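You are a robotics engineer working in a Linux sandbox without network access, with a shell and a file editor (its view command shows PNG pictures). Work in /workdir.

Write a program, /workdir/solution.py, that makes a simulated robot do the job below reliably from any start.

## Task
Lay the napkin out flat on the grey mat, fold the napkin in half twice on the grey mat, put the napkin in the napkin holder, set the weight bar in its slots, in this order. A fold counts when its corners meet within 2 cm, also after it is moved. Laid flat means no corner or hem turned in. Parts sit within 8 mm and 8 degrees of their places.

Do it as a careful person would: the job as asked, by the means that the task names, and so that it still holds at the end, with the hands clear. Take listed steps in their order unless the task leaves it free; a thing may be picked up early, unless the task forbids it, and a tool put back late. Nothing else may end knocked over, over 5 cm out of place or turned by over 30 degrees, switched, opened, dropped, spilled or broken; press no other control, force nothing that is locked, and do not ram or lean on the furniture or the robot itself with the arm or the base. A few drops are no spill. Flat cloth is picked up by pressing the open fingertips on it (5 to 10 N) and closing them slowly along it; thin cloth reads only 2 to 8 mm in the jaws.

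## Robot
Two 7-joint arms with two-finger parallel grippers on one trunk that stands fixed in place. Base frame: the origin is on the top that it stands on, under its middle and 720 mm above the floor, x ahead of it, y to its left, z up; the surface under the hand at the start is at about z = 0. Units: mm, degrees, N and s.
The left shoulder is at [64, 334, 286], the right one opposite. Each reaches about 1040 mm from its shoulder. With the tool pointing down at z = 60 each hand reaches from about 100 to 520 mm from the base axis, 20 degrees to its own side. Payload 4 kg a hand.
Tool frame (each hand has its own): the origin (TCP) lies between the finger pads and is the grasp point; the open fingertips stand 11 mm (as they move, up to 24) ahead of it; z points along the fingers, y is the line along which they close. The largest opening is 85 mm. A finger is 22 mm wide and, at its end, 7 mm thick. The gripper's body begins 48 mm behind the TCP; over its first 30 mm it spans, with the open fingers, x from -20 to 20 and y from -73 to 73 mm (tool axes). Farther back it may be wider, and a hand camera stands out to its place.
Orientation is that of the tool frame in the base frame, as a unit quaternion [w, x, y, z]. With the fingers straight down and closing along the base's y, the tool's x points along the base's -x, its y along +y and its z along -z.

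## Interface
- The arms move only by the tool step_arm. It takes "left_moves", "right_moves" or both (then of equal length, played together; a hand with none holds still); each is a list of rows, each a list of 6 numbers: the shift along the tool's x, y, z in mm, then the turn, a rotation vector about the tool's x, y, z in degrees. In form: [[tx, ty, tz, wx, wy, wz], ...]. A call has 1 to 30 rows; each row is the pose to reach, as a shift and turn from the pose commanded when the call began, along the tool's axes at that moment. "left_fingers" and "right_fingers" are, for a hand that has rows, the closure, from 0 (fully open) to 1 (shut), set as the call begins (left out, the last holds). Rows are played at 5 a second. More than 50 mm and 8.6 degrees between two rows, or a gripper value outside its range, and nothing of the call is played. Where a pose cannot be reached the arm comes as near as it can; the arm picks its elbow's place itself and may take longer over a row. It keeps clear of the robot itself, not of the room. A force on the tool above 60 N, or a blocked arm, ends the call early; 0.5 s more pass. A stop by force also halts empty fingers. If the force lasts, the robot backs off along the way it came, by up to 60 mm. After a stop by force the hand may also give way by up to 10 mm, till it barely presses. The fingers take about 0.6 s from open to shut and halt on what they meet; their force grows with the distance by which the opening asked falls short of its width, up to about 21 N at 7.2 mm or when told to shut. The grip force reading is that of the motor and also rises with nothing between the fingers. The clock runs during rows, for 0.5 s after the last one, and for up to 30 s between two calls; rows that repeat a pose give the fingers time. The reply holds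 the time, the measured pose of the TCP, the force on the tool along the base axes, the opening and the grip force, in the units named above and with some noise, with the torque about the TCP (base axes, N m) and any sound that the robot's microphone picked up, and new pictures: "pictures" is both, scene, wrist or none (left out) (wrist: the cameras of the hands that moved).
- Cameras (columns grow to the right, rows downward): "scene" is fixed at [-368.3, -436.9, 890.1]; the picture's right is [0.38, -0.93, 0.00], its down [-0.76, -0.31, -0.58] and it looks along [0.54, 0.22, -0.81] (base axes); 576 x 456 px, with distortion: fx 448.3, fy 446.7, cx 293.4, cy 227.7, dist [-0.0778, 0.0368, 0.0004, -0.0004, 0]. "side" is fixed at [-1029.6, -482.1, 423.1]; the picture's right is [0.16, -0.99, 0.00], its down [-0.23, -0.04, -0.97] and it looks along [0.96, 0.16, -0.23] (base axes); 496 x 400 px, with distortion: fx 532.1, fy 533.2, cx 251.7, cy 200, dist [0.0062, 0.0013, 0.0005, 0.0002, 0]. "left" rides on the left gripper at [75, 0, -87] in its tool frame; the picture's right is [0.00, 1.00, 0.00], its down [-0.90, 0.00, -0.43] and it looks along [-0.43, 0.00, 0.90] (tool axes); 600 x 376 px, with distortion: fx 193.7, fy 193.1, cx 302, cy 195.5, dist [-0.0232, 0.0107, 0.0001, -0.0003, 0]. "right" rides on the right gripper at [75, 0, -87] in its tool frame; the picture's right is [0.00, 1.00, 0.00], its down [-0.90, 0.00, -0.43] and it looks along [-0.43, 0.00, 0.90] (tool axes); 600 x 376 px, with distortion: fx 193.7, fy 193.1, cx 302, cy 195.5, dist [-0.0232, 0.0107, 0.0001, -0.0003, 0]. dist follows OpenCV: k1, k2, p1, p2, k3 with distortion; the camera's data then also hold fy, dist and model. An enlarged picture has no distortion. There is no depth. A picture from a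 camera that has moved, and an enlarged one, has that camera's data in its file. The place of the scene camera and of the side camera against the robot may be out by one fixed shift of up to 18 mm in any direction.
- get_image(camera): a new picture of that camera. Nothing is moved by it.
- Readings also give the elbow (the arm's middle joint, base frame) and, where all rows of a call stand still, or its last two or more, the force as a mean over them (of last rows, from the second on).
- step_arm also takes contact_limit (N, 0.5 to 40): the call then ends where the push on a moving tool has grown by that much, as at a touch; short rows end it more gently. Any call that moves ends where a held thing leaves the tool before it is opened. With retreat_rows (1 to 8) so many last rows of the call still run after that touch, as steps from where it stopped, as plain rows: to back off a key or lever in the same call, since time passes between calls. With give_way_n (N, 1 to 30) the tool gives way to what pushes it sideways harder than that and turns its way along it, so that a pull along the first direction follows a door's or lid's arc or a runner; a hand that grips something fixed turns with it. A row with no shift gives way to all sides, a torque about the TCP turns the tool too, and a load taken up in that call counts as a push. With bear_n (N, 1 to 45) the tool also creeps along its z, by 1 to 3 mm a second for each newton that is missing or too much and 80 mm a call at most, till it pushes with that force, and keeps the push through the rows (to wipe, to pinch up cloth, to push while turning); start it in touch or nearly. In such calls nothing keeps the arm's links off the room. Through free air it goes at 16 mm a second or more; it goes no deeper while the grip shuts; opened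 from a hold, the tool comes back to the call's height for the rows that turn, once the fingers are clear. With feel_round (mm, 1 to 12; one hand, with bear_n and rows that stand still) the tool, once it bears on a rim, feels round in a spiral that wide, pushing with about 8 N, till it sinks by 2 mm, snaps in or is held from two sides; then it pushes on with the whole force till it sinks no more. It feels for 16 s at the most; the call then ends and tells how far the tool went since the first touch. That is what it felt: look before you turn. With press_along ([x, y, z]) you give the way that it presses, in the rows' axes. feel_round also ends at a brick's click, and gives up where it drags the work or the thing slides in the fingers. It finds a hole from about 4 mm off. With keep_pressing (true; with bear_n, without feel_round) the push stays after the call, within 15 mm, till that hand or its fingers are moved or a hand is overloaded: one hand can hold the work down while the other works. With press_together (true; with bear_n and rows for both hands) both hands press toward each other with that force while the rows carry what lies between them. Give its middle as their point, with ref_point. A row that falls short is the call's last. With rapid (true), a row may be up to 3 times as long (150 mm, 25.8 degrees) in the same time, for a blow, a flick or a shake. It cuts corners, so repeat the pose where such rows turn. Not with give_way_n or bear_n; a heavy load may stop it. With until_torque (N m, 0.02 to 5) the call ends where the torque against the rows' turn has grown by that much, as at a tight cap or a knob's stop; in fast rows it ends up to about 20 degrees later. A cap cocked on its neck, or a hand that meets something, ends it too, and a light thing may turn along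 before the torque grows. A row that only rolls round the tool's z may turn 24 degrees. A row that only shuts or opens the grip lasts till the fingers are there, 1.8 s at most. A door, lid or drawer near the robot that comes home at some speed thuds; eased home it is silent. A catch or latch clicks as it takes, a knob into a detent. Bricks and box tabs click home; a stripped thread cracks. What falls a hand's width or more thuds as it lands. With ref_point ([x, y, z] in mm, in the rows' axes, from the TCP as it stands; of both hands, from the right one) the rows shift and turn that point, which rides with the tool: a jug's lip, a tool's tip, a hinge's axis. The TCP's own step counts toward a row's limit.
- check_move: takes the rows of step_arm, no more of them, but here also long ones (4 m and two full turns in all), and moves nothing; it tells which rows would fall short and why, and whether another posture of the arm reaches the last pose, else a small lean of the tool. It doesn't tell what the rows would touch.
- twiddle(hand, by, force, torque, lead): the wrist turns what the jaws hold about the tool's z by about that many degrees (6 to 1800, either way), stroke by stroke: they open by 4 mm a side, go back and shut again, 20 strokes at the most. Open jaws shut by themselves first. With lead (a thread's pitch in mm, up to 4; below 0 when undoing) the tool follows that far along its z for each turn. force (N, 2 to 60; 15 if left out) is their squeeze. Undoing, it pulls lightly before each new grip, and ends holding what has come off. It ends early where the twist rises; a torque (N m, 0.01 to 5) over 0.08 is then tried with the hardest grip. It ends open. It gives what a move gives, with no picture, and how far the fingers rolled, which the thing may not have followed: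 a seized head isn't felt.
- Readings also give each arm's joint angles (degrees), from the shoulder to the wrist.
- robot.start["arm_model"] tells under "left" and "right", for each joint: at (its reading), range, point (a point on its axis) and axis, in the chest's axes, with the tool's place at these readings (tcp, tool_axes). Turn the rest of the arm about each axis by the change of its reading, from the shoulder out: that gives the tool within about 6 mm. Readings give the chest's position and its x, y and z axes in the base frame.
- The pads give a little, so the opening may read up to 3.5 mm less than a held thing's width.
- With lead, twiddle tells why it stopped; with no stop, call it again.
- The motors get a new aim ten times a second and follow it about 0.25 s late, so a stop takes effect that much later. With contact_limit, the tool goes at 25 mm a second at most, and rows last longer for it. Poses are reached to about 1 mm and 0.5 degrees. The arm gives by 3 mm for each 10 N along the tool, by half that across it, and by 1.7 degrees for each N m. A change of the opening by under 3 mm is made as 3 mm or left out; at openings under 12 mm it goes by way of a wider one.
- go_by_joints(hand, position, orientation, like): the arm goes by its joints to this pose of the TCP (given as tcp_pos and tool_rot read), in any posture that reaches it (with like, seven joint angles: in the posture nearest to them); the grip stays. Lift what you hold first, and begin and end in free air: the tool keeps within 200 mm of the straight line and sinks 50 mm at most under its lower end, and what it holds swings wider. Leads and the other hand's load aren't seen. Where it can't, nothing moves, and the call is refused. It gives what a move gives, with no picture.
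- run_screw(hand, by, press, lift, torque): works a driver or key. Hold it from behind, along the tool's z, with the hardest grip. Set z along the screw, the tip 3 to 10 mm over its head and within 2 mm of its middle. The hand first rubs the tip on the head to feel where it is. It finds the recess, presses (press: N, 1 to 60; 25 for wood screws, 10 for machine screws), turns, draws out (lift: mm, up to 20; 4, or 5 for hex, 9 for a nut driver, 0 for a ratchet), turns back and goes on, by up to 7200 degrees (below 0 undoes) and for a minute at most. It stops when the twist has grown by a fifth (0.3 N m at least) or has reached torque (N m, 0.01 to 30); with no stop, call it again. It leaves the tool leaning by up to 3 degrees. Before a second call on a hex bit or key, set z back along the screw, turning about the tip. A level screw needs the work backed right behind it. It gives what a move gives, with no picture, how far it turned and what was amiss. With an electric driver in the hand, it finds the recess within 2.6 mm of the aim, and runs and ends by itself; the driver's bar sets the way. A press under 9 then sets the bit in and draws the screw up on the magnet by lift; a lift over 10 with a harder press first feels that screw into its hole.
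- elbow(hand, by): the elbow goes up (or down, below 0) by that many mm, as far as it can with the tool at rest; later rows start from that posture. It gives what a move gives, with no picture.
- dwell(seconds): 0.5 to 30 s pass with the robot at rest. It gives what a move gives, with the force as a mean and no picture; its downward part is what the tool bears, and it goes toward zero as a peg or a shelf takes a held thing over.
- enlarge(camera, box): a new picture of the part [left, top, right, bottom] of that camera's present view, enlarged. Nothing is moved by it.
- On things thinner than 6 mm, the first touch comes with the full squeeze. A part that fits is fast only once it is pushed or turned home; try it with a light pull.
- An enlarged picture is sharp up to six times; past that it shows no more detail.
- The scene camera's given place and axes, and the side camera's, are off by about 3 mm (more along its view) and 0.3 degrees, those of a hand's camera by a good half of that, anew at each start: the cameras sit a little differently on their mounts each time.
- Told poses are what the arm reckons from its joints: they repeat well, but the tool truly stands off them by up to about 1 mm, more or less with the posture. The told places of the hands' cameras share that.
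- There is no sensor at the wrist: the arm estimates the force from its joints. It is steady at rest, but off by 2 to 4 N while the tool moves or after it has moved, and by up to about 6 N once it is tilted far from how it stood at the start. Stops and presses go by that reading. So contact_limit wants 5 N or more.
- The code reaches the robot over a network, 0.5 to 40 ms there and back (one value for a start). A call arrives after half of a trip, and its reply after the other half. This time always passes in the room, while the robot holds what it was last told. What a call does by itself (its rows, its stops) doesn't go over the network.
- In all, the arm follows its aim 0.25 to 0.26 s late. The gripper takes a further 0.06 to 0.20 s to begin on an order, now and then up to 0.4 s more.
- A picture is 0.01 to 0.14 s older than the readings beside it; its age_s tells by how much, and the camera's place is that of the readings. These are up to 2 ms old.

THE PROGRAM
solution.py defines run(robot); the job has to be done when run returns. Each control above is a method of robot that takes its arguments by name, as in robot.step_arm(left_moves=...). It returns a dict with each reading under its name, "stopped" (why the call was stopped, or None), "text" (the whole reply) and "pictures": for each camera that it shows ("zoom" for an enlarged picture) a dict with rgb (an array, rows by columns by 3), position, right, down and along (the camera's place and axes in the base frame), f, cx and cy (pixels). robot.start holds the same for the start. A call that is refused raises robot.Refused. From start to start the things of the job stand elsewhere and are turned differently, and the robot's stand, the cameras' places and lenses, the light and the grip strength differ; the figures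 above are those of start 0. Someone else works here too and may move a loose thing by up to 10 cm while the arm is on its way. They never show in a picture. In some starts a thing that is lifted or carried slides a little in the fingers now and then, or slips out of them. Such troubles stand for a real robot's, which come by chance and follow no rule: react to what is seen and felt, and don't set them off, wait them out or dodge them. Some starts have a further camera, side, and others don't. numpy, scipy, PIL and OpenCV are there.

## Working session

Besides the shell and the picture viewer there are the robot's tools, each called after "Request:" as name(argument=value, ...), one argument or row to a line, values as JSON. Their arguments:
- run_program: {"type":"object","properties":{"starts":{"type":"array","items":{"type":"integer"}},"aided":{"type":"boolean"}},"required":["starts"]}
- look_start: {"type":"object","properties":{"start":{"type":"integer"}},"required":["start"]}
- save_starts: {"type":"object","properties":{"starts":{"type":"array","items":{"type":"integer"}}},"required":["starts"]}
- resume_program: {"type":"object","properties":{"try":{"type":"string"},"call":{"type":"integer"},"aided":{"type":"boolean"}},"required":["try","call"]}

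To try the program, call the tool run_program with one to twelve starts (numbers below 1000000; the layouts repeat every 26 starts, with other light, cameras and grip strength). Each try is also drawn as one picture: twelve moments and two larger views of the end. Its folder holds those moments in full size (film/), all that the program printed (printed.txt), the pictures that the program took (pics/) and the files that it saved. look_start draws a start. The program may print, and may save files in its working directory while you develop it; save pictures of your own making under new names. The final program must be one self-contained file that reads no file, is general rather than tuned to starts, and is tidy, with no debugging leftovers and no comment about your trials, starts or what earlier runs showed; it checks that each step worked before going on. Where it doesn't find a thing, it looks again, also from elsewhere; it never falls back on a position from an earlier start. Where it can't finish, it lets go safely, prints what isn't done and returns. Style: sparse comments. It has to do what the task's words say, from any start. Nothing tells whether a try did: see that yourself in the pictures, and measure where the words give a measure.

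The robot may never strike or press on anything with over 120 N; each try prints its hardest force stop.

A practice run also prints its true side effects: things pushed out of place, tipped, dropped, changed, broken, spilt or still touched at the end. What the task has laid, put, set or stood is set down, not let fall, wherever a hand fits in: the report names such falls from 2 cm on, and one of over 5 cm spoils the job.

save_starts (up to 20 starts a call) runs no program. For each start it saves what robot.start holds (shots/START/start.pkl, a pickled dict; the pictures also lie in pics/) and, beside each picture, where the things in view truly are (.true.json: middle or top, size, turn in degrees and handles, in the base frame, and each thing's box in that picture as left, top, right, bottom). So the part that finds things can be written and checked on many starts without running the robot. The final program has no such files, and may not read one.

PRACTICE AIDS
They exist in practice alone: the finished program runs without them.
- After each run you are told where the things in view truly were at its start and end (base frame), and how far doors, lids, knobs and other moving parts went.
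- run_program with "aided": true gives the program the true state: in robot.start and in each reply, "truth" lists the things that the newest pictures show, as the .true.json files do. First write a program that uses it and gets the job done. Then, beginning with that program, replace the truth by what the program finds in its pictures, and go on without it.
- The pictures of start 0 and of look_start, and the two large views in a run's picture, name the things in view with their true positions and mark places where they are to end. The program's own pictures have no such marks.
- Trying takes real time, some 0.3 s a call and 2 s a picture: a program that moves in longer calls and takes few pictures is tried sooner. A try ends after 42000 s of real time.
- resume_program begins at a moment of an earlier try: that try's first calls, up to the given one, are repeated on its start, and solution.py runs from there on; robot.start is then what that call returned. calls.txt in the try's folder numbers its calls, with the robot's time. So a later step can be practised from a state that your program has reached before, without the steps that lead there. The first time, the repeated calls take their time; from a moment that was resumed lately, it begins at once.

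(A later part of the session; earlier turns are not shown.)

Request:
run_program(
  starts=[1,3,4,8,17,23],
  aided=true,
)

```text
start 1: the program ran to its end; ended at 366 s after 174 calls; force stops 0; side effects: none; picture: runs/133_start1/film.png
truly, at the start (base frame, mm): napkin middle [239.0, -159.0, 11.0], its own corners [[129.0, 10.0, 8.0], [87.0, -256.0, 1.0], [210.0, -273.0, 13.0], [341.0, -21.0, 1.0]], 53% lying open; grey mat top [182.0, -180.0, 0.0], turned -90.0 degrees; napkin holder top [100.0, -580.0, 4.0], turned -90.0 degrees; weight bar middle [267.0, -630.0, 17.0], turned 90.0 degrees; napkin holder middle [100.0, -580.0, 21.0], turned -90.0 degrees
truly, at the end (base frame, mm): napkin middle [236.0, -93.0, 2.0], its own corners [[314.0, 112.0, 3.0], [335.0, -264.0, 7.0], [315.0, -292.0, 1.0], [323.0, 88.0, 1.0]], 53% lying open; grey mat top [182.0, -180.0, 0.0], turned -90.0 degrees; napkin holder top [100.0, -580.0, 4.0], turned -90.0 degrees; weight bar middle [267.0, -630.0, 17.0], turned 90.0 degrees; napkin holder middle [100.0, -580.0, 21.0], turned -90.0 degrees; plate rack leaflet middle [404.0, 120.0, -172.0], turned -90.0 degrees; fittings case leaflet middle [404.0, -480.0, -172.0], turned -90.0 degrees
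a corner of the napkin is not where it was expected

start 3: the program crashed; ended at 195 s after 118 calls; force stops 0; side effects: nh napkin is still touched; picture: runs/133_start3/film.png
truly, at the start (base frame, mm): napkin middle [221.0, -142.0, 11.0], its own corners [[81.0, -4.0, 1.0], [103.0, -277.0, 1.0], [221.0, -274.0, 2.0], [278.0, 8.0, 2.0]], 53% lying open; napkin holder top [100.0, -580.0, 4.0], turned -90.0 degrees; weight bar middle [293.0, -529.0, 17.0], turned -82.0 degrees
truly, at the end (base frame, mm): napkin middle [311.0, -64.0, 32.0], its own corners [[370.0, 65.0, 3.0], [411.0, -65.0, 125.0], [415.0, -65.0, 137.0], [398.0, 41.0, 1.0]], 29% lying open; grey mat top [182.0, -180.0, 0.0], turned -90.0 degrees; napkin holder top [100.0, -580.0, 4.0], turned -90.0 degrees; weight bar middle [293.0, -529.0, 17.0], turned -82.0 degrees; plate rack leaflet middle [404.0, 120.0, -172.0], turned -90.0 degrees
the fingers are empty
an arm could not reach its place
Traceback (most recent call last):
  File "solution.py", line 880, in run
    job.next_step()
    ~~~~~~~~~~~~~^^
  File "solution.py", line 859, in next_step
    self.second_fold()
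    ~~~~~~~~~~~~~~~~^^
  File "solution.py", line 1057, in sf
    self.gap = (5, 14)[variant() % 2]; _sf(self)
                                       ~~~^^^^^^
  File "solution.py", line 738, in second_fold
    aims = {hand: self.outer_corner(hand, edge, guess - 12 * onward) for hand, guess in zip(HANDS, (near_left, far_left))}
                  ~~~~~~~~~~~~~~~~~^^^^^^^^^^^^^^^^^^^^^^^^^^^^^^^^^
  File "solution.py", line 592, in outer_corner
    plan = self.hands.plan(hand, guess, level)
  File "solution.py", line 490, in plan
    return Plan(self.now['pictures'][hand], middle - reach, middle + reach, level, 0.75, fingers=True)
                ~~~~~~~~~~~~~~~~~~~~^^^^^^
KeyError: 'left'

start 4: the program crashed; ended at 175 s after 109 calls; force stops 0; side effects: nh napkin is still touched; picture: runs/133_start4/film.png
truly, at the start (base frame, mm): napkin middle [215.0, -120.0, 10.0], its own corners [[74.0, 35.0, 1.0], [73.0, -244.0, 1.0], [212.0, -250.0, 13.0], [299.0, 17.0, 2.0]], 57% lying open; grey mat top [182.0, -180.0, 0.0], turned -90.0 degrees; napkin holder top [100.0, -580.0, 4.0], turned -90.0 degrees; weight bar middle [283.0, -641.0, 17.0], turned 79.0 degrees; napkin holder middle [100.0, -580.0, 21.0], turned -90.0 degrees
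truly, at the end (base frame, mm): napkin middle [307.0, -62.0, 31.0], its own corners [[388.0, 62.0, 3.0], [390.0, -65.0, 139.0], [393.0, -64.0, 140.0], [393.0, 62.0, 2.0]], 29% lying open; grey mat top [182.0, -180.0, 0.0], turned -90.0 degrees; napkin holder top [100.0, -580.0, 4.0], turned -90.0 degrees; weight bar middle [283.0, -641.0, 17.0], turned 79.0 degrees; plate rack leaflet middle [404.0, 120.0, -172.0], turned -90.0 degrees
Traceback (most recent call last):
  File "solution.py", line 880, in run
    job.next_step()
    ~~~~~~~~~~~~~^^
  File "solution.py", line 859, in next_step
    self.second_fold()
    ~~~~~~~~~~~~~~~~^^
  File "solution.py", line 1057, in sf
    self.gap = (5, 14)[variant() % 2]; _sf(self)
                                       ~~~^^^^^^
  File "solution.py", line 738, in second_fold
    aims = {hand: self.outer_corner(hand, edge, guess - 12 * onward) for hand, guess in zip(HANDS, (near_left, far_left))}
                  ~~~~~~~~~~~~~~~~~^^^^^^^^^^^^^^^^^^^^^^^^^^^^^^^^^
  File "solution.py", line 592, in outer_corner
    plan = self.hands.plan(hand, guess, level)
  File "solution.py", line 490, in plan
    return Plan(self.now['pictures'][hand], middle - reach, middle + reach, level, 0.75, fingers=True)
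                ~~~~~~~~~~~~~~~~~~~~^^^^^^
KeyError: 'left'

start 8: the program crashed; ended at 183 s after 106 calls; force stops 0; side effects: nh napkin is still touched; picture: runs/133_start8/film.png
truly, at the start (base frame, mm): napkin middle [208.0, -118.0, 11.0], its own corners [[108.0, 52.0, 1.0], [57.0, -217.0, 1.0], [187.0, -249.0, 6.0], [298.0, 14.0, 1.0]], 52% lying open; grey mat top [182.0, -180.0, 0.0], turned -90.0 degrees; napkin holder top [100.0, -580.0, 4.0], turned -90.0 degrees; weight bar middle [275.0, -477.0, 17.0], turned -91.0 degrees; napkin holder middle [100.0, -580.0, 21.0], turned -90.0 degrees
truly, at the end (base frame, mm): napkin middle [306.0, -53.0, 34.0], its own corners [[384.0, 76.0, 2.0], [410.0, -49.0, 137.0], [373.0, -52.0, 155.0], [391.0, 62.0, 1.0]], 28% lying open; grey mat top [182.0, -180.0, 0.0], turned -90.0 degrees; napkin holder top [100.0, -580.0, 4.0], turned -90.0 degrees; weight bar middle [275.0, -477.0, 17.0], turned -91.0 degrees; plate rack leaflet middle [404.0, 120.0, -172.0], turned -90.0 degrees
Traceback (most recent call last):
  File "solution.py", line 880, in run
    job.next_step()
    ~~~~~~~~~~~~~^^
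  File "solution.py", line 859, in next_step
    self.second_fold()
    ~~~~~~~~~~~~~~~~^^
  File "solution.py", line 1057, in sf
    self.gap = (5, 14)[variant() % 2]; _sf(self)
                                       ~~~^^^^^^
  File "solution.py", line 738, in second_fold
    aims = {hand: self.outer_corner(hand, edge, guess - 12 * onward) for hand, guess in zip(HANDS, (near_left, far_left))}
                  ~~~~~~~~~~~~~~~~~^^^^^^^^^^^^^^^^^^^^^^^^^^^^^^^^^
  File "solution.py", line 592, in outer_corner
    plan = self.hands.plan(hand, guess, level)
  File "solution.py", line 490, in plan
    return Plan(self.now['pictures'][hand], middle - reach, middle + reach, level, 0.75, fingers=True)
                ~~~~~~~~~~~~~~~~~~~~^^^^^^
KeyError: 'left'

start 17: the program crashed; ended at 172 s after 104 calls; force stops 0; side effects: nh napkin is still touched; picture: runs/133_start17/film.png
truly, at the start (base frame, mm): napkin middle [255.0, -62.0, 9.0], its own corners [[172.0, 120.0, 8.0], [97.0, -141.0, 1.0], [232.0, -210.0, 8.0], [345.0, 53.0, 9.0]], 54% lying open; grey mat top [182.0, -180.0, 0.0], turned -90.0 degrees; napkin holder top [100.0, -580.0, 4.0], turned -90.0 degrees; weight bar middle [300.0, -514.0, 17.0], turned -86.0 degrees; napkin holder middle [100.0, -580.0, 21.0], turned -90.0 degrees
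truly, at the end (base frame, mm): napkin middle [304.0, -68.0, 21.0], its own corners [[395.0, 67.0, 4.0], [238.0, -204.0, 6.0], [400.0, -66.0, 136.0], [406.0, 66.0, 1.0]], 35% lying open; grey mat top [182.0, -180.0, 0.0], turned -90.0 degrees; napkin holder top [100.0, -580.0, 4.0], turned -90.0 degrees; weight bar middle [349.0, -496.0, 17.0], turned -102.0 degrees
Traceback (most recent call last):
  File "solution.py", line 880, in run
    job.next_step()
    ~~~~~~~~~~~~~^^
  File "solution.py", line 859, in next_step
    self.second_fold()
    ~~~~~~~~~~~~~~~~^^
  File "solution.py", line 1057, in sf
    self.gap = (5, 14)[variant() % 2]; _sf(self)
                                       ~~~^^^^^^
  File "solution.py", line 738, in second_fold
    aims = {hand: self.outer_corner(hand, edge, guess - 12 * onward) for hand, guess in zip(HANDS, (near_left, far_left))}
                  ~~~~~~~~~~~~~~~~~^^^^^^^^^^^^^^^^^^^^^^^^^^^^^^^^^
  File "solution.py", line 592, in outer_corner
    plan = self.hands.plan(hand, guess, level)
  File "solution.py", line 490, in plan
    return Plan(self.now['pictures'][hand], middle - reach, middle + reach, level, 0.75, fingers=True)
                ~~~~~~~~~~~~~~~~~~~~^^^^^^
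KeyError: 'left'

start 23: the program ran to its end; ended at 330 s after 159 calls; force stops 0; side effects: none; picture: runs/133_start23/film.png
truly, at the start (base frame, mm): napkin middle [185.0, -159.0, 10.0], its own corners [[74.0, 9.0, 1.0], [41.0, -262.0, 1.0], [164.0, -279.0, 13.0], [278.0, -26.0, 2.0]], 54% lying open; grey mat top [182.0, -180.0, 0.0], turned -90.0 degrees; napkin holder top [100.0, -580.0, 4.0], turned -90.0 degrees; weight bar middle [272.0, -549.0, 17.0], turned -89.0 degrees
truly, at the end (base frame, mm): napkin middle [464.0, -34.0, 1.0], its own corners [[353.0, 158.0, 7.0], [323.0, -214.0, 2.0], [642.0, -221.0, 1.0], [643.0, 156.0, 1.0]], 91% lying open; grey mat top [182.0, -180.0, 0.0], turned -90.0 degrees; napkin holder top [100.0, -580.0, 4.0], turned -90.0 degrees; weight bar middle [272.0, -549.0, 17.0], turned -89.0 degrees; display turntable leaflet middle [604.0, -180.0, -172.0], turned -90.0 degrees; plate rack leaflet middle [404.0, 120.0, -172.0], turned -90.0 degrees
the fingers are empty
```

```bash
cd /workdir && grep "  S\|VARIANT\|TRUE\|LETGO" runs/133_start*/log.txt | cut -c1-220 | head -120
```

```text
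runs/133_start1/log.txt:   SEEN area 0.524 corners [[128, 12], [89, -251], [290, -312], [370, -14]] len [265.0, 210.0, 309.0, 243.0] square [[125, 17], [89, -251], [288, -318], [370, -8]]
runs/133_start1/log.txt:   TRUE folds 0 open 0.53 top 45.0 mid [239.0, -159.0, 11.0] d03 214 d12 125 spread 346.0 [[129,10,8],[87,-256,1],[210,-273,13],[341,-21,1]]
runs/133_start1/log.txt:   SEEN area 0.744 corners [[396, 151], [396, -210], [641, -210], [701, 151]] len [362.0, 244.0, 366.0, 304.0] square [[394, 152], [394, -211], [644, -211], [702, 150]]
runs/133_start1/log.txt:   TRUE folds 0 open 0.76 top 27.0 mid [559.0, -32.0, 4.0] d03 278 d12 192 spread 453.6 [[392,153,1],[394,-214,1],[579,-163,6],[670,146,1]]
runs/133_start1/log.txt:   SEEN area 0.975 corners [[150, 100], [144, -274], [506, -281], [515, 90]] len [374.0, 362.0, 371.0, 365.0] square [[149, 103], [142, -278], [509, -281], [517, 92]]
runs/133_start1/log.txt:   TRUE folds 0 open 1.0 top 7.0 mid [333.0, -94.0, 1.0] d03 373 d12 370 spread 531.9 [[145,100,1],[142,-277,1],[512,-285,1],[518,91,3]]
runs/133_start1/log.txt:   SHEAR 4.1 sides [377, 370, 376, 373]
runs/133_start1/log.txt:   SHEAR -5.4 sides [375, 369, 378, 373]
runs/133_start1/log.txt:   SEEN area 0.961 corners [[164, 104], [152, -268], [512, -272], [527, 102]] len [372.0, 360.0, 374.0, 363.0] square [[162, 106], [148, -271], [516, -271], [528, 105]]
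runs/133_start1/log.txt:   TRUE folds 0 open 0.99 top 6.0 mid [343.0, -87.0, 1.0] d03 373 d12 369 spread 532.5 [[158,105,1],[150,-270,1],[519,-276,1],[531,102,4]]
runs/133_start1/log.txt:   SEEN area 0.966 corners [[59, 92], [44, -275], [410, -281], [420, 94]] len [368.0, 366.0, 375.0, 362.0] square [[55, 97], [40, -281], [412, -281], [421, 98]]
runs/133_start1/log.txt:   TRUE folds 0 open 0.99 top 6.0 mid [237.0, -96.0, 1.0] d03 373 d12 374 spread 534.6 [[51,95,1],[42,-279,1],[416,-284,1],[424,95,4]]
runs/133_start1/log.txt:   STRIPE from [ 226. -281.] 31.5
runs/133_start1/log.txt:   LETGO a corner of the napkin is not where it was expected
runs/133_start1/log.txt:   SEEN area 0.498 corners [[212, 73], [226, -304], [410, -287], [401, 80]] len [377.0, 185.0, 368.0, 189.0] square [[213, 79], [224, -304], [413, -293], [404, 82]]
runs/133_start1/log.txt:   TRUE folds 0 open 0.51 top 18.0 mid [302.0, -109.0, 3.0] d03 89 d12 89 spread 385.2 [[404,82,4],[411,-294,9],[322,-290,17],[315,79,9]]
runs/133_start1/log.txt:   SEEN area 0.483 corners [[450, 152], [455, -218], [642, -208], [634, 163]] len [371.0, 188.0, 371.0, 183.0] square [[454, 157], [455, -225], [645, -216], [638, 152]]
runs/133_start1/log.txt:   TRUE folds 0 open 0.52 top 17.0 mid [534.0, -31.0, 2.0] d03 90 d12 89 spread 385.2 [[638,163,5],[640,-218,9],[552,-212,17],[548,156,8]]
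runs/133_start1/log.txt:   SEEN area 0.503 corners [[162, 91], [149, -286], [338, -278], [348, 92]] len [377.0, 189.0, 371.0, 186.0] square [[157, 90], [145, -283], [341, -275], [351, 103]]
runs/133_start1/log.txt:   TRUE folds 0 open 0.52 top 16.0 mid [248.0, -94.0, 2.0] d03 24 d12 29 spread 387.9 [[350,101,4],[340,-280,9],[312,-285,5],[329,89,2]]
runs/133_start1/log.txt:   SEEN area 0.488 corners [[456, 148], [449, -222], [641, -210], [640, 158]] len [371.0, 192.0, 369.0, 183.0] square [[455, 147], [449, -225], [644, -214], [640, 154]]
runs/133_start1/log.txt:   TRUE folds 0 open 0.53 top 16.0 mid [541.0, -36.0, 2.0] d03 23 d12 33 spread 392.4 [[640,162,5],[638,-220,10],[607,-229,5],[621,150,2]]
runs/133_start1/log.txt:   SEEN area 0.518 corners [[150, 94], [140, -280], [335, -275], [341, 104]] len [374.0, 195.0, 380.0, 191.0] square [[143, 97], [141, -283], [337, -273], [346, 105]]
runs/133_start1/log.txt:   TRUE folds 0 open 0.53 top 17.0 mid [240.0, -88.0, 2.0] d03 33 d12 30 spread 383.2 [[347,104,5],[336,-276,10],[306,-277,5],[314,101,2]]
runs/133_start1/log.txt:   SEEN area 0.496 corners [[448, 136], [449, -226], [640, -215], [641, 157]] len [362.0, 191.0, 372.0, 195.0] square [[447, 148], [450, -227], [642, -219], [643, 161]]
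runs/133_start1/log.txt:   TRUE folds 0 open 0.53 top 17.0 mid [538.0, -36.0, 2.0] d03 33 d12 30 spread 384.5 [[641,159,6],[637,-222,10],[607,-224,6],[608,156,2]]
runs/133_start1/log.txt:   SEEN area 0.500 corners [[143, 94], [149, -278], [335, -269], [328, 112]] len [372.0, 186.0, 381.0, 185.0] square [[143, 96], [148, -279], [339, -265], [330, 115]]
runs/133_start1/log.txt:   TRUE folds 0 open 0.53 top 18.0 mid [239.0, -86.0, 2.0] d03 33 d12 26 spread 389.4 [[332,113,4],[338,-268,9],[314,-276,2],[303,98,2]]
runs/133_start1/log.txt:   SEEN area 0.483 corners [[458, 154], [450, -218], [638, -209], [640, 157]] len [372.0, 188.0, 366.0, 182.0] square [[458, 152], [449, -219], [641, -211], [641, 161]]
runs/133_start1/log.txt:   TRUE folds 0 open 0.53 top 16.0 mid [543.0, -31.0, 2.0] d03 19 d12 25 spread 392.0 [[641,166,3],[635,-216,10],[613,-225,2],[625,155,2]]
runs/133_start1/log.txt:   SEEN area 0.512 corners [[138, 97], [126, -275], [324, -260], [314, 115]] len [372.0, 199.0, 375.0, 176.0] square [[143, 107], [127, -277], [326, -257], [317, 116]]
runs/133_start1/log.txt:   TRUE folds 0 open 0.54 top 16.0 mid [228.0, -87.0, 2.0] d03 23 d12 37 spread 401.8 [[320,115,2],[324,-266,9],[294,-286,1],[314,93,2]]
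runs/133_start1/log.txt:   SEEN area 0.493 corners [[458, 145], [450, -226], [641, -214], [632, 160]] len [371.0, 191.0, 374.0, 175.0] square [[460, 146], [450, -228], [643, -210], [636, 152]]
runs/133_start1/log.txt:   TRUE folds 0 open 0.53 top 16.0 mid [543.0, -42.0, 2.0] d03 23 d12 39 spread 403.3 [[639,159,2],[638,-222,10],[607,-243,1],[633,137,2]]
runs/133_start17/log.txt:   SEEN area 0.524 corners [[172, 121], [100, -140], [269, -254], [400, 34]] len [271.0, 204.0, 316.0, 244.0] square [[174, 127], [96, -153], [266, -256], [400, 34]]
runs/133_start17/log.txt:   TRUE folds 0 open 0.54 top 42.0 mid [255.0, -62.0, 9.0] d03 186 d12 152 spread 335.4 [[172,120,8],[97,-141,1],[232,-210,8],[345,53,9]]
runs/133_start17/log.txt:   SEEN area 0.786 corners [[359, 148], [364, -218], [638, -215], [660, 150]] len [366.0, 275.0, 365.0, 302.0] square [[352, 149], [360, -219], [642, -215], [665, 153]]
runs/133_start17/log.txt:   TRUE folds 0 open 0.81 top 18.0 mid [528.0, -34.0, 2.0] d03 271 d12 229 spread 448.7 [[351,148,1],[361,-220,1],[588,-194,4],[622,145,1]]
runs/133_start17/log.txt:   SEEN area 0.978 corners [[150, 102], [143, -274], [509, -281], [516, 88]] len [375.0, 366.0, 369.0, 366.0] square [[146, 103], [142, -277], [511, -281], [518, 90]]
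runs/133_start17/log.txt:   TRUE folds 0 open 1.0 top 5.0 mid [333.0, -94.0, 1.0] d03 375 d12 373 spread 533.3 [[145,101,1],[142,-277,1],[515,-283,1],[520,91,3]]
runs/133_start17/log.txt:   SHEAR 4.0 sides [378, 373, 374, 375]
runs/133_start17/log.txt:   SHEAR -8.9 sides [373, 369, 376, 372]
runs/133_start17/log.txt:   SEEN area 0.954 corners [[167, 106], [154, -264], [515, -269], [532, 103]] len [371.0, 362.0, 372.0, 365.0] square [[164, 108], [151, -269], [517, -272], [534, 109]]
runs/133_start17/log.txt:   TRUE folds 0 open 0.98 top 4.0 mid [347.0, -85.0, 1.0] d03 372 d12 369 spread 533.2 [[163,105,1],[154,-268,1],[523,-271,1],[535,105,3]]
runs/133_start17/log.txt:   SEEN area 0.960 corners [[62, 96], [44, -275], [410, -280], [424, 92]] len [371.0, 366.0, 372.0, 362.0] square [[56, 97], [40, -280], [412, -281], [425, 98]]
runs/133_start17/log.txt:   TRUE folds 0 open 0.99 top 5.0 mid [240.0, -95.0, 1.0] d03 371 d12 374 spread 533.9 [[56,95,1],[44,-278,1],[418,-282,1],[427,94,4]]
runs/133_start17/log.txt:   STRIPE from [ 226. -280.] 32.4
runs/133_start17/log.txt:   SEEN area 0.502 corners [[226, 72], [227, -306], [410, -292], [412, 67]] len [378.0, 184.0, 359.0, 186.0] square [[227, 75], [229, -310], [411, -299], [410, 80]]
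runs/133_start17/log.txt:   TRUE folds 1 open 0.52 top 17.0 mid [321.0, -113.0, 2.0] d03 11 d12 6 spread 375.2 [[403,77,4],[409,-298,2],[415,-298,1],[414,77,1]]
runs/133_start17/log.txt:VARIANT 2
runs/133_start17/log.txt:  S pinched  c1-tip [96,59,-61] c2-c1 [3,-2,0] c1-c0 [-3,-376,-3] c3-c0 [12,0,-3] c1-left [163,-40,0] w 1.6 64.0
runs/133_start17/log.txt:  S raised   c1-tip [126,12,-35] c2-c1 [3,-1,0] c1-c0 [-13,-377,-3] c3-c0 [11,0,-3] c1-left [153,-49,-44] w 1.6 64.0
runs/133_start17/log.txt:  S narrow   c1-tip [90,-16,-11] c2-c1 [4,-1,0] c1-c0 [-12,-377,-3] c3-c0 [11,0,-3] c1-left [157,-47,-27] w 1.6 6.0
runs/133_start17/log.txt:  S traced   c1-tip [5,-27,-9] c2-c1 [9,8,19] c1-c0 [-13,-377,-2] c3-c0 [11,0,-3] c1-left [156,-47,-12] w 1.6 6.0
runs/133_start17/log.txt:  S held     c1-tip [3,-26,-7] c2-c1 [11,8,20] c1-c0 [-13,-377,-1] c3-c0 [11,0,-3] c1-left [163,-46,-72] w 39.6 1.6
runs/133_start17/log.txt:  S crease   c1-tip [8,-27,-7] c2-c1 [6,9,20] c1-c0 [0,-375,-1] c3-c0 [11,-2,-3] c1-left [164,-12,-2] w 1.6 1.6
runs/133_start17/log.txt:  S over     c1-tip [-149,-138,-109] c2-c1 [162,138,130] c1-c0 [-157,-271,2] c3-c0 [11,-1,-3] c1-left [9,-138,-109] w 1.6 1.6
runs/133_start23/log.txt:   SEEN area 0.532 corners [[77, 8], [44, -260], [216, -340], [323, -18]] len [271.0, 190.0, 338.0, 247.0] square [[75, 14], [44, -260], [210, -349], [327, -13]]
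runs/133_start23/log.txt:   TRUE folds 0 open 0.54 top 46.0 mid [185.0, -159.0, 10.0] d03 207 d12 125 spread 334.5 [[74,9,1],[41,-262,1],[164,-279,13],[278,-26,2]]
runs/133_start23/log.txt:   SEEN area 0.773 corners [[332, 102], [388, -251], [646, -215], [642, 151]] len [357.0, 260.0, 366.0, 314.0] square [[329, 106], [387, -254], [650, -212], [644, 156]]
runs/133_start23/log.txt:   TRUE folds 0 open 0.8 top 28.0 mid [527.0, -46.0, 2.0] d03 278 d12 202 spread 455.4 [[327,107,1],[388,-255,1],[577,-183,3],[602,147,2]]
runs/133_start23/log.txt:   LETGO the fingers are empty
runs/133_start23/log.txt:   SEEN area 0.789 corners [[318, 102], [395, -257], [650, -214], [628, 154]] len [367.0, 259.0, 368.0, 313.0] square [[315, 106], [393, -256], [654, -211], [631, 154]]
runs/133_start23/log.txt:   TRUE folds 0 open 0.81 top 26.0 mid [522.0, -50.0, 2.0] d03 278 d12 196 spread 450.0 [[315,103,1],[396,-261,1],[578,-188,2],[590,145,2]]
runs/133_start23/log.txt:   SEEN area 0.882 corners [[191, 96], [173, -278], [509, -286], [514, 82]] len [374.0, 336.0, 368.0, 323.0] square [[190, 97], [172, -276], [509, -288], [517, 83]]
runs/133_start23/log.txt:   TRUE folds 0 open 0.91 top 19.0 mid [338.0, -100.0, 1.0] d03 299 d12 338 spread 486.1 [[222,93,2],[178,-259,19],[514,-290,3],[521,85,1]]
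runs/133_start23/log.txt:   SEEN area 0.877 corners [[314, 162], [302, -215], [638, -216], [635, 152]] len [377.0, 336.0, 369.0, 321.0] square [[314, 160], [298, -213], [637, -220], [639, 150]]
runs/133_start23/log.txt:   TRUE folds 0 open 0.91 top 18.0 mid [463.0, -34.0, 1.0] d03 299 d12 339 spread 486.9 [[344,157,2],[306,-195,18],[644,-220,2],[643,156,1]]
runs/133_start23/log.txt:   SEEN area 0.879 corners [[150, 91], [170, -284], [506, -252], [466, 116]] len [376.0, 337.0, 371.0, 316.0] square [[149, 90], [166, -281], [508, -255], [468, 120]]
runs/133_start23/log.txt:   TRUE folds 0 open 0.9 top 16.0 mid [315.0, -86.0, 1.0] d03 290 d12 326 spread 485.5 [[182,93,1],[186,-272,4],[512,-256,2],[471,121,1]]
runs/133_start23/log.txt:   SEEN area 0.879 corners [[317, 156], [305, -222], [641, -216], [636, 154]] len [378.0, 336.0, 371.0, 320.0] square [[316, 156], [302, -219], [642, -218], [640, 150]]
runs/133_start23/log.txt:   TRUE folds 0 open 0.91 top 15.0 mid [465.0, -36.0, 1.0] d03 293 d12 325 spread 487.0 [[348,155,1],[322,-212,4],[647,-220,1],[641,156,5]]
runs/133_start23/log.txt:   SEEN area 0.884 corners [[150, 88], [164, -286], [497, -268], [468, 103]] len [374.0, 333.0, 372.0, 318.0] square [[146, 86], [162, -289], [498, -268], [470, 108]]
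runs/133_start23/log.txt:   TRUE folds 0 open 0.91 top 19.0 mid [310.0, -95.0, 1.0] d03 294 d12 326 spread 489.0 [[179,90,1],[177,-280,2],[503,-268,2],[472,110,1]]
runs/133_start23/log.txt:   SEEN area 0.876 corners [[320, 164], [308, -212], [638, -215], [636, 154]] len [377.0, 330.0, 369.0, 317.0] square [[317, 165], [304, -212], [638, -218], [642, 148]]
runs/133_start23/log.txt:   TRUE folds 0 open 0.91 top 19.0 mid [465.0, -31.0, 1.0] d03 294 d12 325 spread 488.6 [[351,164,1],[318,-205,2],[643,-219,2],[645,158,1]]
runs/133_start23/log.txt:   SEEN area 0.891 corners [[155, 97], [158, -282], [492, -274], [480, 97]] len [380.0, 335.0, 371.0, 326.0] square [[153, 95], [158, -283], [495, -274], [482, 102]]
runs/133_start23/log.txt:   TRUE folds 0 open 0.9 top 17.0 mid [313.0, -94.0, 1.0] d03 302 d12 324 spread 491.3 [[183,97,1],[176,-279,2],[500,-275,2],[485,103,1]]
runs/133_start23/log.txt:   SEEN area 0.880 corners [[316, 164], [305, -215], [636, -216], [636, 152]] len [380.0, 332.0, 369.0, 321.0] square [[313, 163], [302, -214], [636, -220], [640, 150]]
runs/133_start23/log.txt:   TRUE folds 0 open 0.91 top 17.0 mid [464.0, -32.0, 1.0] d03 300 d12 322 spread 489.6 [[344,163,1],[320,-211,2],[642,-221,2],[644,156,1]]
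runs/133_start23/log.txt:   SEEN area 0.890 corners [[158, 96], [156, -286], [486, -281], [480, 91]] len [381.0, 330.0, 372.0, 323.0] square [[156, 95], [152, -279], [487, -283], [485, 93]]
runs/133_start23/log.txt:   TRUE folds 0 open 0.92 top 17.0 mid [311.0, -98.0, 1.0] d03 299 d12 320 spread 488.7 [[189,96,7],[171,-278,2],[491,-285,1],[488,94,1]]
runs/133_start23/log.txt:   SEEN area 0.877 corners [[316, 163], [310, -216], [636, -216], [635, 152]] len [380.0, 327.0, 369.0, 320.0] square [[313, 162], [307, -214], [637, -217], [640, 149]]
runs/133_start23/log.txt:   TRUE folds 0 open 0.91 top 17.0 mid [464.0, -33.0, 1.0] d03 298 d12 320 spread 487.7 [[345,162,7],[323,-212,2],[643,-219,1],[643,156,1]]
runs/133_start23/log.txt:   SEEN area 0.889 corners [[150, 96], [152, -282], [485, -268], [467, 103]] len [378.0, 333.0, 371.0, 317.0] square [[143, 96], [151, -282], [488, -268], [470, 107]]
runs/133_start23/log.txt:   TRUE folds 0 open 0.9 top 17.0 mid [304.0, -91.0, 1.0] d03 288 d12 320 spread 489.7 [[184,96,7],[172,-279,2],[492,-270,1],[472,108,1]]
runs/133_start3/log.txt:   SEEN area 0.517 corners [[84, -6], [108, -278], [284, -312], [320, 25]] len [273.0, 179.0, 339.0, 238.0] square [[80, 0], [108, -288], [283, -314], [320, 30]]
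runs/133_start3/log.txt:   TRUE folds 0 open 0.53 top 48.0 mid [221.0, -142.0, 11.0] d03 197 d12 118 spread 334.4 [[81,-4,1],[103,-277,1],[221,-274,2],[278,8,2]]
runs/133_start3/log.txt:   SEEN area 0.744 corners [[336, 94], [422, -257], [647, -212], [648, 152]] len [361.0, 229.0, 365.0, 317.0] square [[332, 96], [421, -260], [648, -211], [650, 159]]
runs/133_start3/log.txt:   TRUE folds 0 open 0.75 top 24.0 mid [536.0, -47.0, 3.0] d03 278 d12 168 spread 445.7 [[332,97,1],[420,-259,1],[576,-198,2],[606,146,1]]
runs/133_start3/log.txt:   SEEN area 0.985 corners [[149, 100], [143, -276], [508, -286], [515, 88]] len [377.0, 365.0, 374.0, 366.0] square [[146, 103], [140, -281], [511, -286], [517, 91]]
runs/133_start3/log.txt:   TRUE folds 0 open 1.0 top 6.0 mid [331.0, -94.0, 1.0] d03 373 d12 371 spread 532.7 [[144,103,1],[139,-275,1],[510,-284,1],[517,92,1]]
runs/133_start3/log.txt:   SHEAR 4.1 sides [378, 371, 376, 373]
runs/133_start3/log.txt:   SHEAR -8.9 sides [374, 368, 375, 371]
runs/133_start3/log.txt:   SEEN area 0.960 corners [[167, 104], [154, -268], [515, -270], [527, 104]] len [372.0, 362.0, 375.0, 360.0] square [[163, 108], [149, -272], [517, -272], [533, 108]]
runs/133_start3/log.txt:   TRUE folds 0 open 0.97 top 4.0 mid [344.0, -84.0, 1.0] d03 371 d12 368 spread 532.5 [[160,108,1],[150,-266,1],[518,-269,1],[531,106,2]]
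runs/133_start3/log.txt:   SEEN area 0.963 corners [[59, 92], [46, -276], [412, -281], [424, 92]] len [369.0, 366.0, 374.0, 364.0] square [[54, 96], [41, -282], [413, -280], [426, 98]]
runs/133_start3/log.txt:   TRUE folds 0 open 0.98 top 5.0 mid [238.0, -94.0, 1.0] d03 372 d12 372 spread 533.9 [[53,96,1],[42,-276,1],[414,-280,1],[425,96,2]]
runs/133_start3/log.txt:   STRIPE from [ 227. -281.] 32.4
runs/133_start3/log.txt:   LETGO the fingers are empty
runs/133_start3/log.txt:   SEEN area 0.953 corners [[71, 97], [56, -275], [420, -274], [425, 85]] len [372.0, 365.0, 359.0, 354.0] square [[66, 101], [53, -282], [424, -271], [418, 91]]
runs/133_start3/log.txt:   TRUE folds 0 open 0.97 top 9.0 mid [247.0, -92.0, 1.0] d03 363 d12 366 spread 519.1 [[65,100,1],[54,-275,1],[420,-275,1],[428,85,1]]
runs/133_start3/log.txt:   STRIPE from [ 239. -277.] 27.8
runs/133_start3/log.txt:   LETGO an arm could not reach its place
runs/133_start3/log.txt:   SEEN area 0.486 corners [[242, 73], [244, -296], [434, -287], [426, 70]] len [369.0, 191.0, 357.0, 185.0] square [[241, 79], [243, -304], [432, -296], [428, 78]]
runs/133_start3/log.txt:   TRUE folds 1 open 0.5 top 17.0 mid [335.0, -107.0, 3.0] d03 19 d12 18 spread 375.5 [[410,84,3],[412,-290,6],[429,-291,1],[417,66,1]]
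runs/133_start3/log.txt:VARIANT 4
runs/133_start3/log.txt:  S pinched  c1-tip [86,59,-59] c2-c1 [14,-4,-3] c1-c0 [-6,-377,2] c3-c0 [8,-18,-1] c1-left [152,-41,2] w 3.2 64.4
runs/133_start3/log.txt:  S raised   c1-tip [123,16,-33] c2-c1 [4,-11,-1] c1-c0 [-7,-376,-1] c3-c0 [9,-21,-2] c1-left [152,-45,-41] w 1.6 64.4
runs/133_start3/log.txt:  S narrow   c1-tip [87,-11,-11] c2-c1 [4,-10,0] c1-c0 [-6,-375,-2] c3-c0 [9,-21,-2] c1-left [154,-43,-28] w 1.6 4.8
runs/133_start3/log.txt:  S traced   c1-tip [11,-8,4] c2-c1 [4,-12,7] c1-c0 [3,-363,11] c3-c0 [9,-21,-2] c1-left [163,-30,1] w 1.6 4.8
runs/133_start3/log.txt:  S held     c1-tip [11,-8,5] c2-c1 [3,-11,8] c1-c0 [3,-365,11] c3-c0 [9,-21,-2] c1-left [171,-32,-61] w 39.6 2.0
runs/133_start3/log.txt:  S crease   c1-tip [11,-8,5] c2-c1 [3,-11,8] c1-c0 [43,-351,11] c3-c0 [28,-24,-2] c1-left [171,4,11] w 2.0 2.0
runs/133_start3/log.txt:  S over     c1-tip [10,0,10] c2-c1 [4,0,12] c1-c0 [41,-130,122] c3-c0 [28,-24,-2] c1-left [170,0,11] w 2.0 2.0
runs/133_start4/log.txt:   SEEN area 0.553 corners [[76, 34], [76, -240], [270, -292], [353, 6]] len [274.0, 202.0, 308.0, 279.0] square [[75, 39], [78, -245], [269, -294], [354, 13]]
runs/133_start4/log.txt:   TRUE folds 0 open 0.57 top 43.0 mid [215.0, -120.0, 10.0] d03 226 d12 140 spread 345.3 [[74,35,1],[73,-244,1],[212,-250,13],[299,17,2]]
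runs/133_start4/log.txt:   SEEN area 0.781 corners [[311, 94], [388, -262], [650, -209], [630, 158]] len [364.0, 268.0, 368.0, 326.0] square [[305, 95], [385, -264], [654, -213], [632, 150]]
runs/133_start4/log.txt:   TRUE folds 0 open 0.81 top 19.0 mid [515.0, -49.0, 2.0] d03 304 d12 211 spread 467.8 [[305,96,1],[388,-265,1],[588,-200,12],[604,150,2]]
runs/133_start4/log.txt:   SEEN area 0.966 corners [[149, 96], [149, -278], [509, -275], [512, 92]] len [374.0, 360.0, 368.0, 363.0] square [[143, 100], [148, -282], [513, -276], [514, 95]]
runs/133_start4/log.txt:   TRUE folds 0 open 0.99 top 5.0 mid [334.0, -95.0, 1.0] d03 373 d12 370 spread 528.2 [[143,95,1],[148,-282,1],[518,-277,1],[516,96,3]]
```

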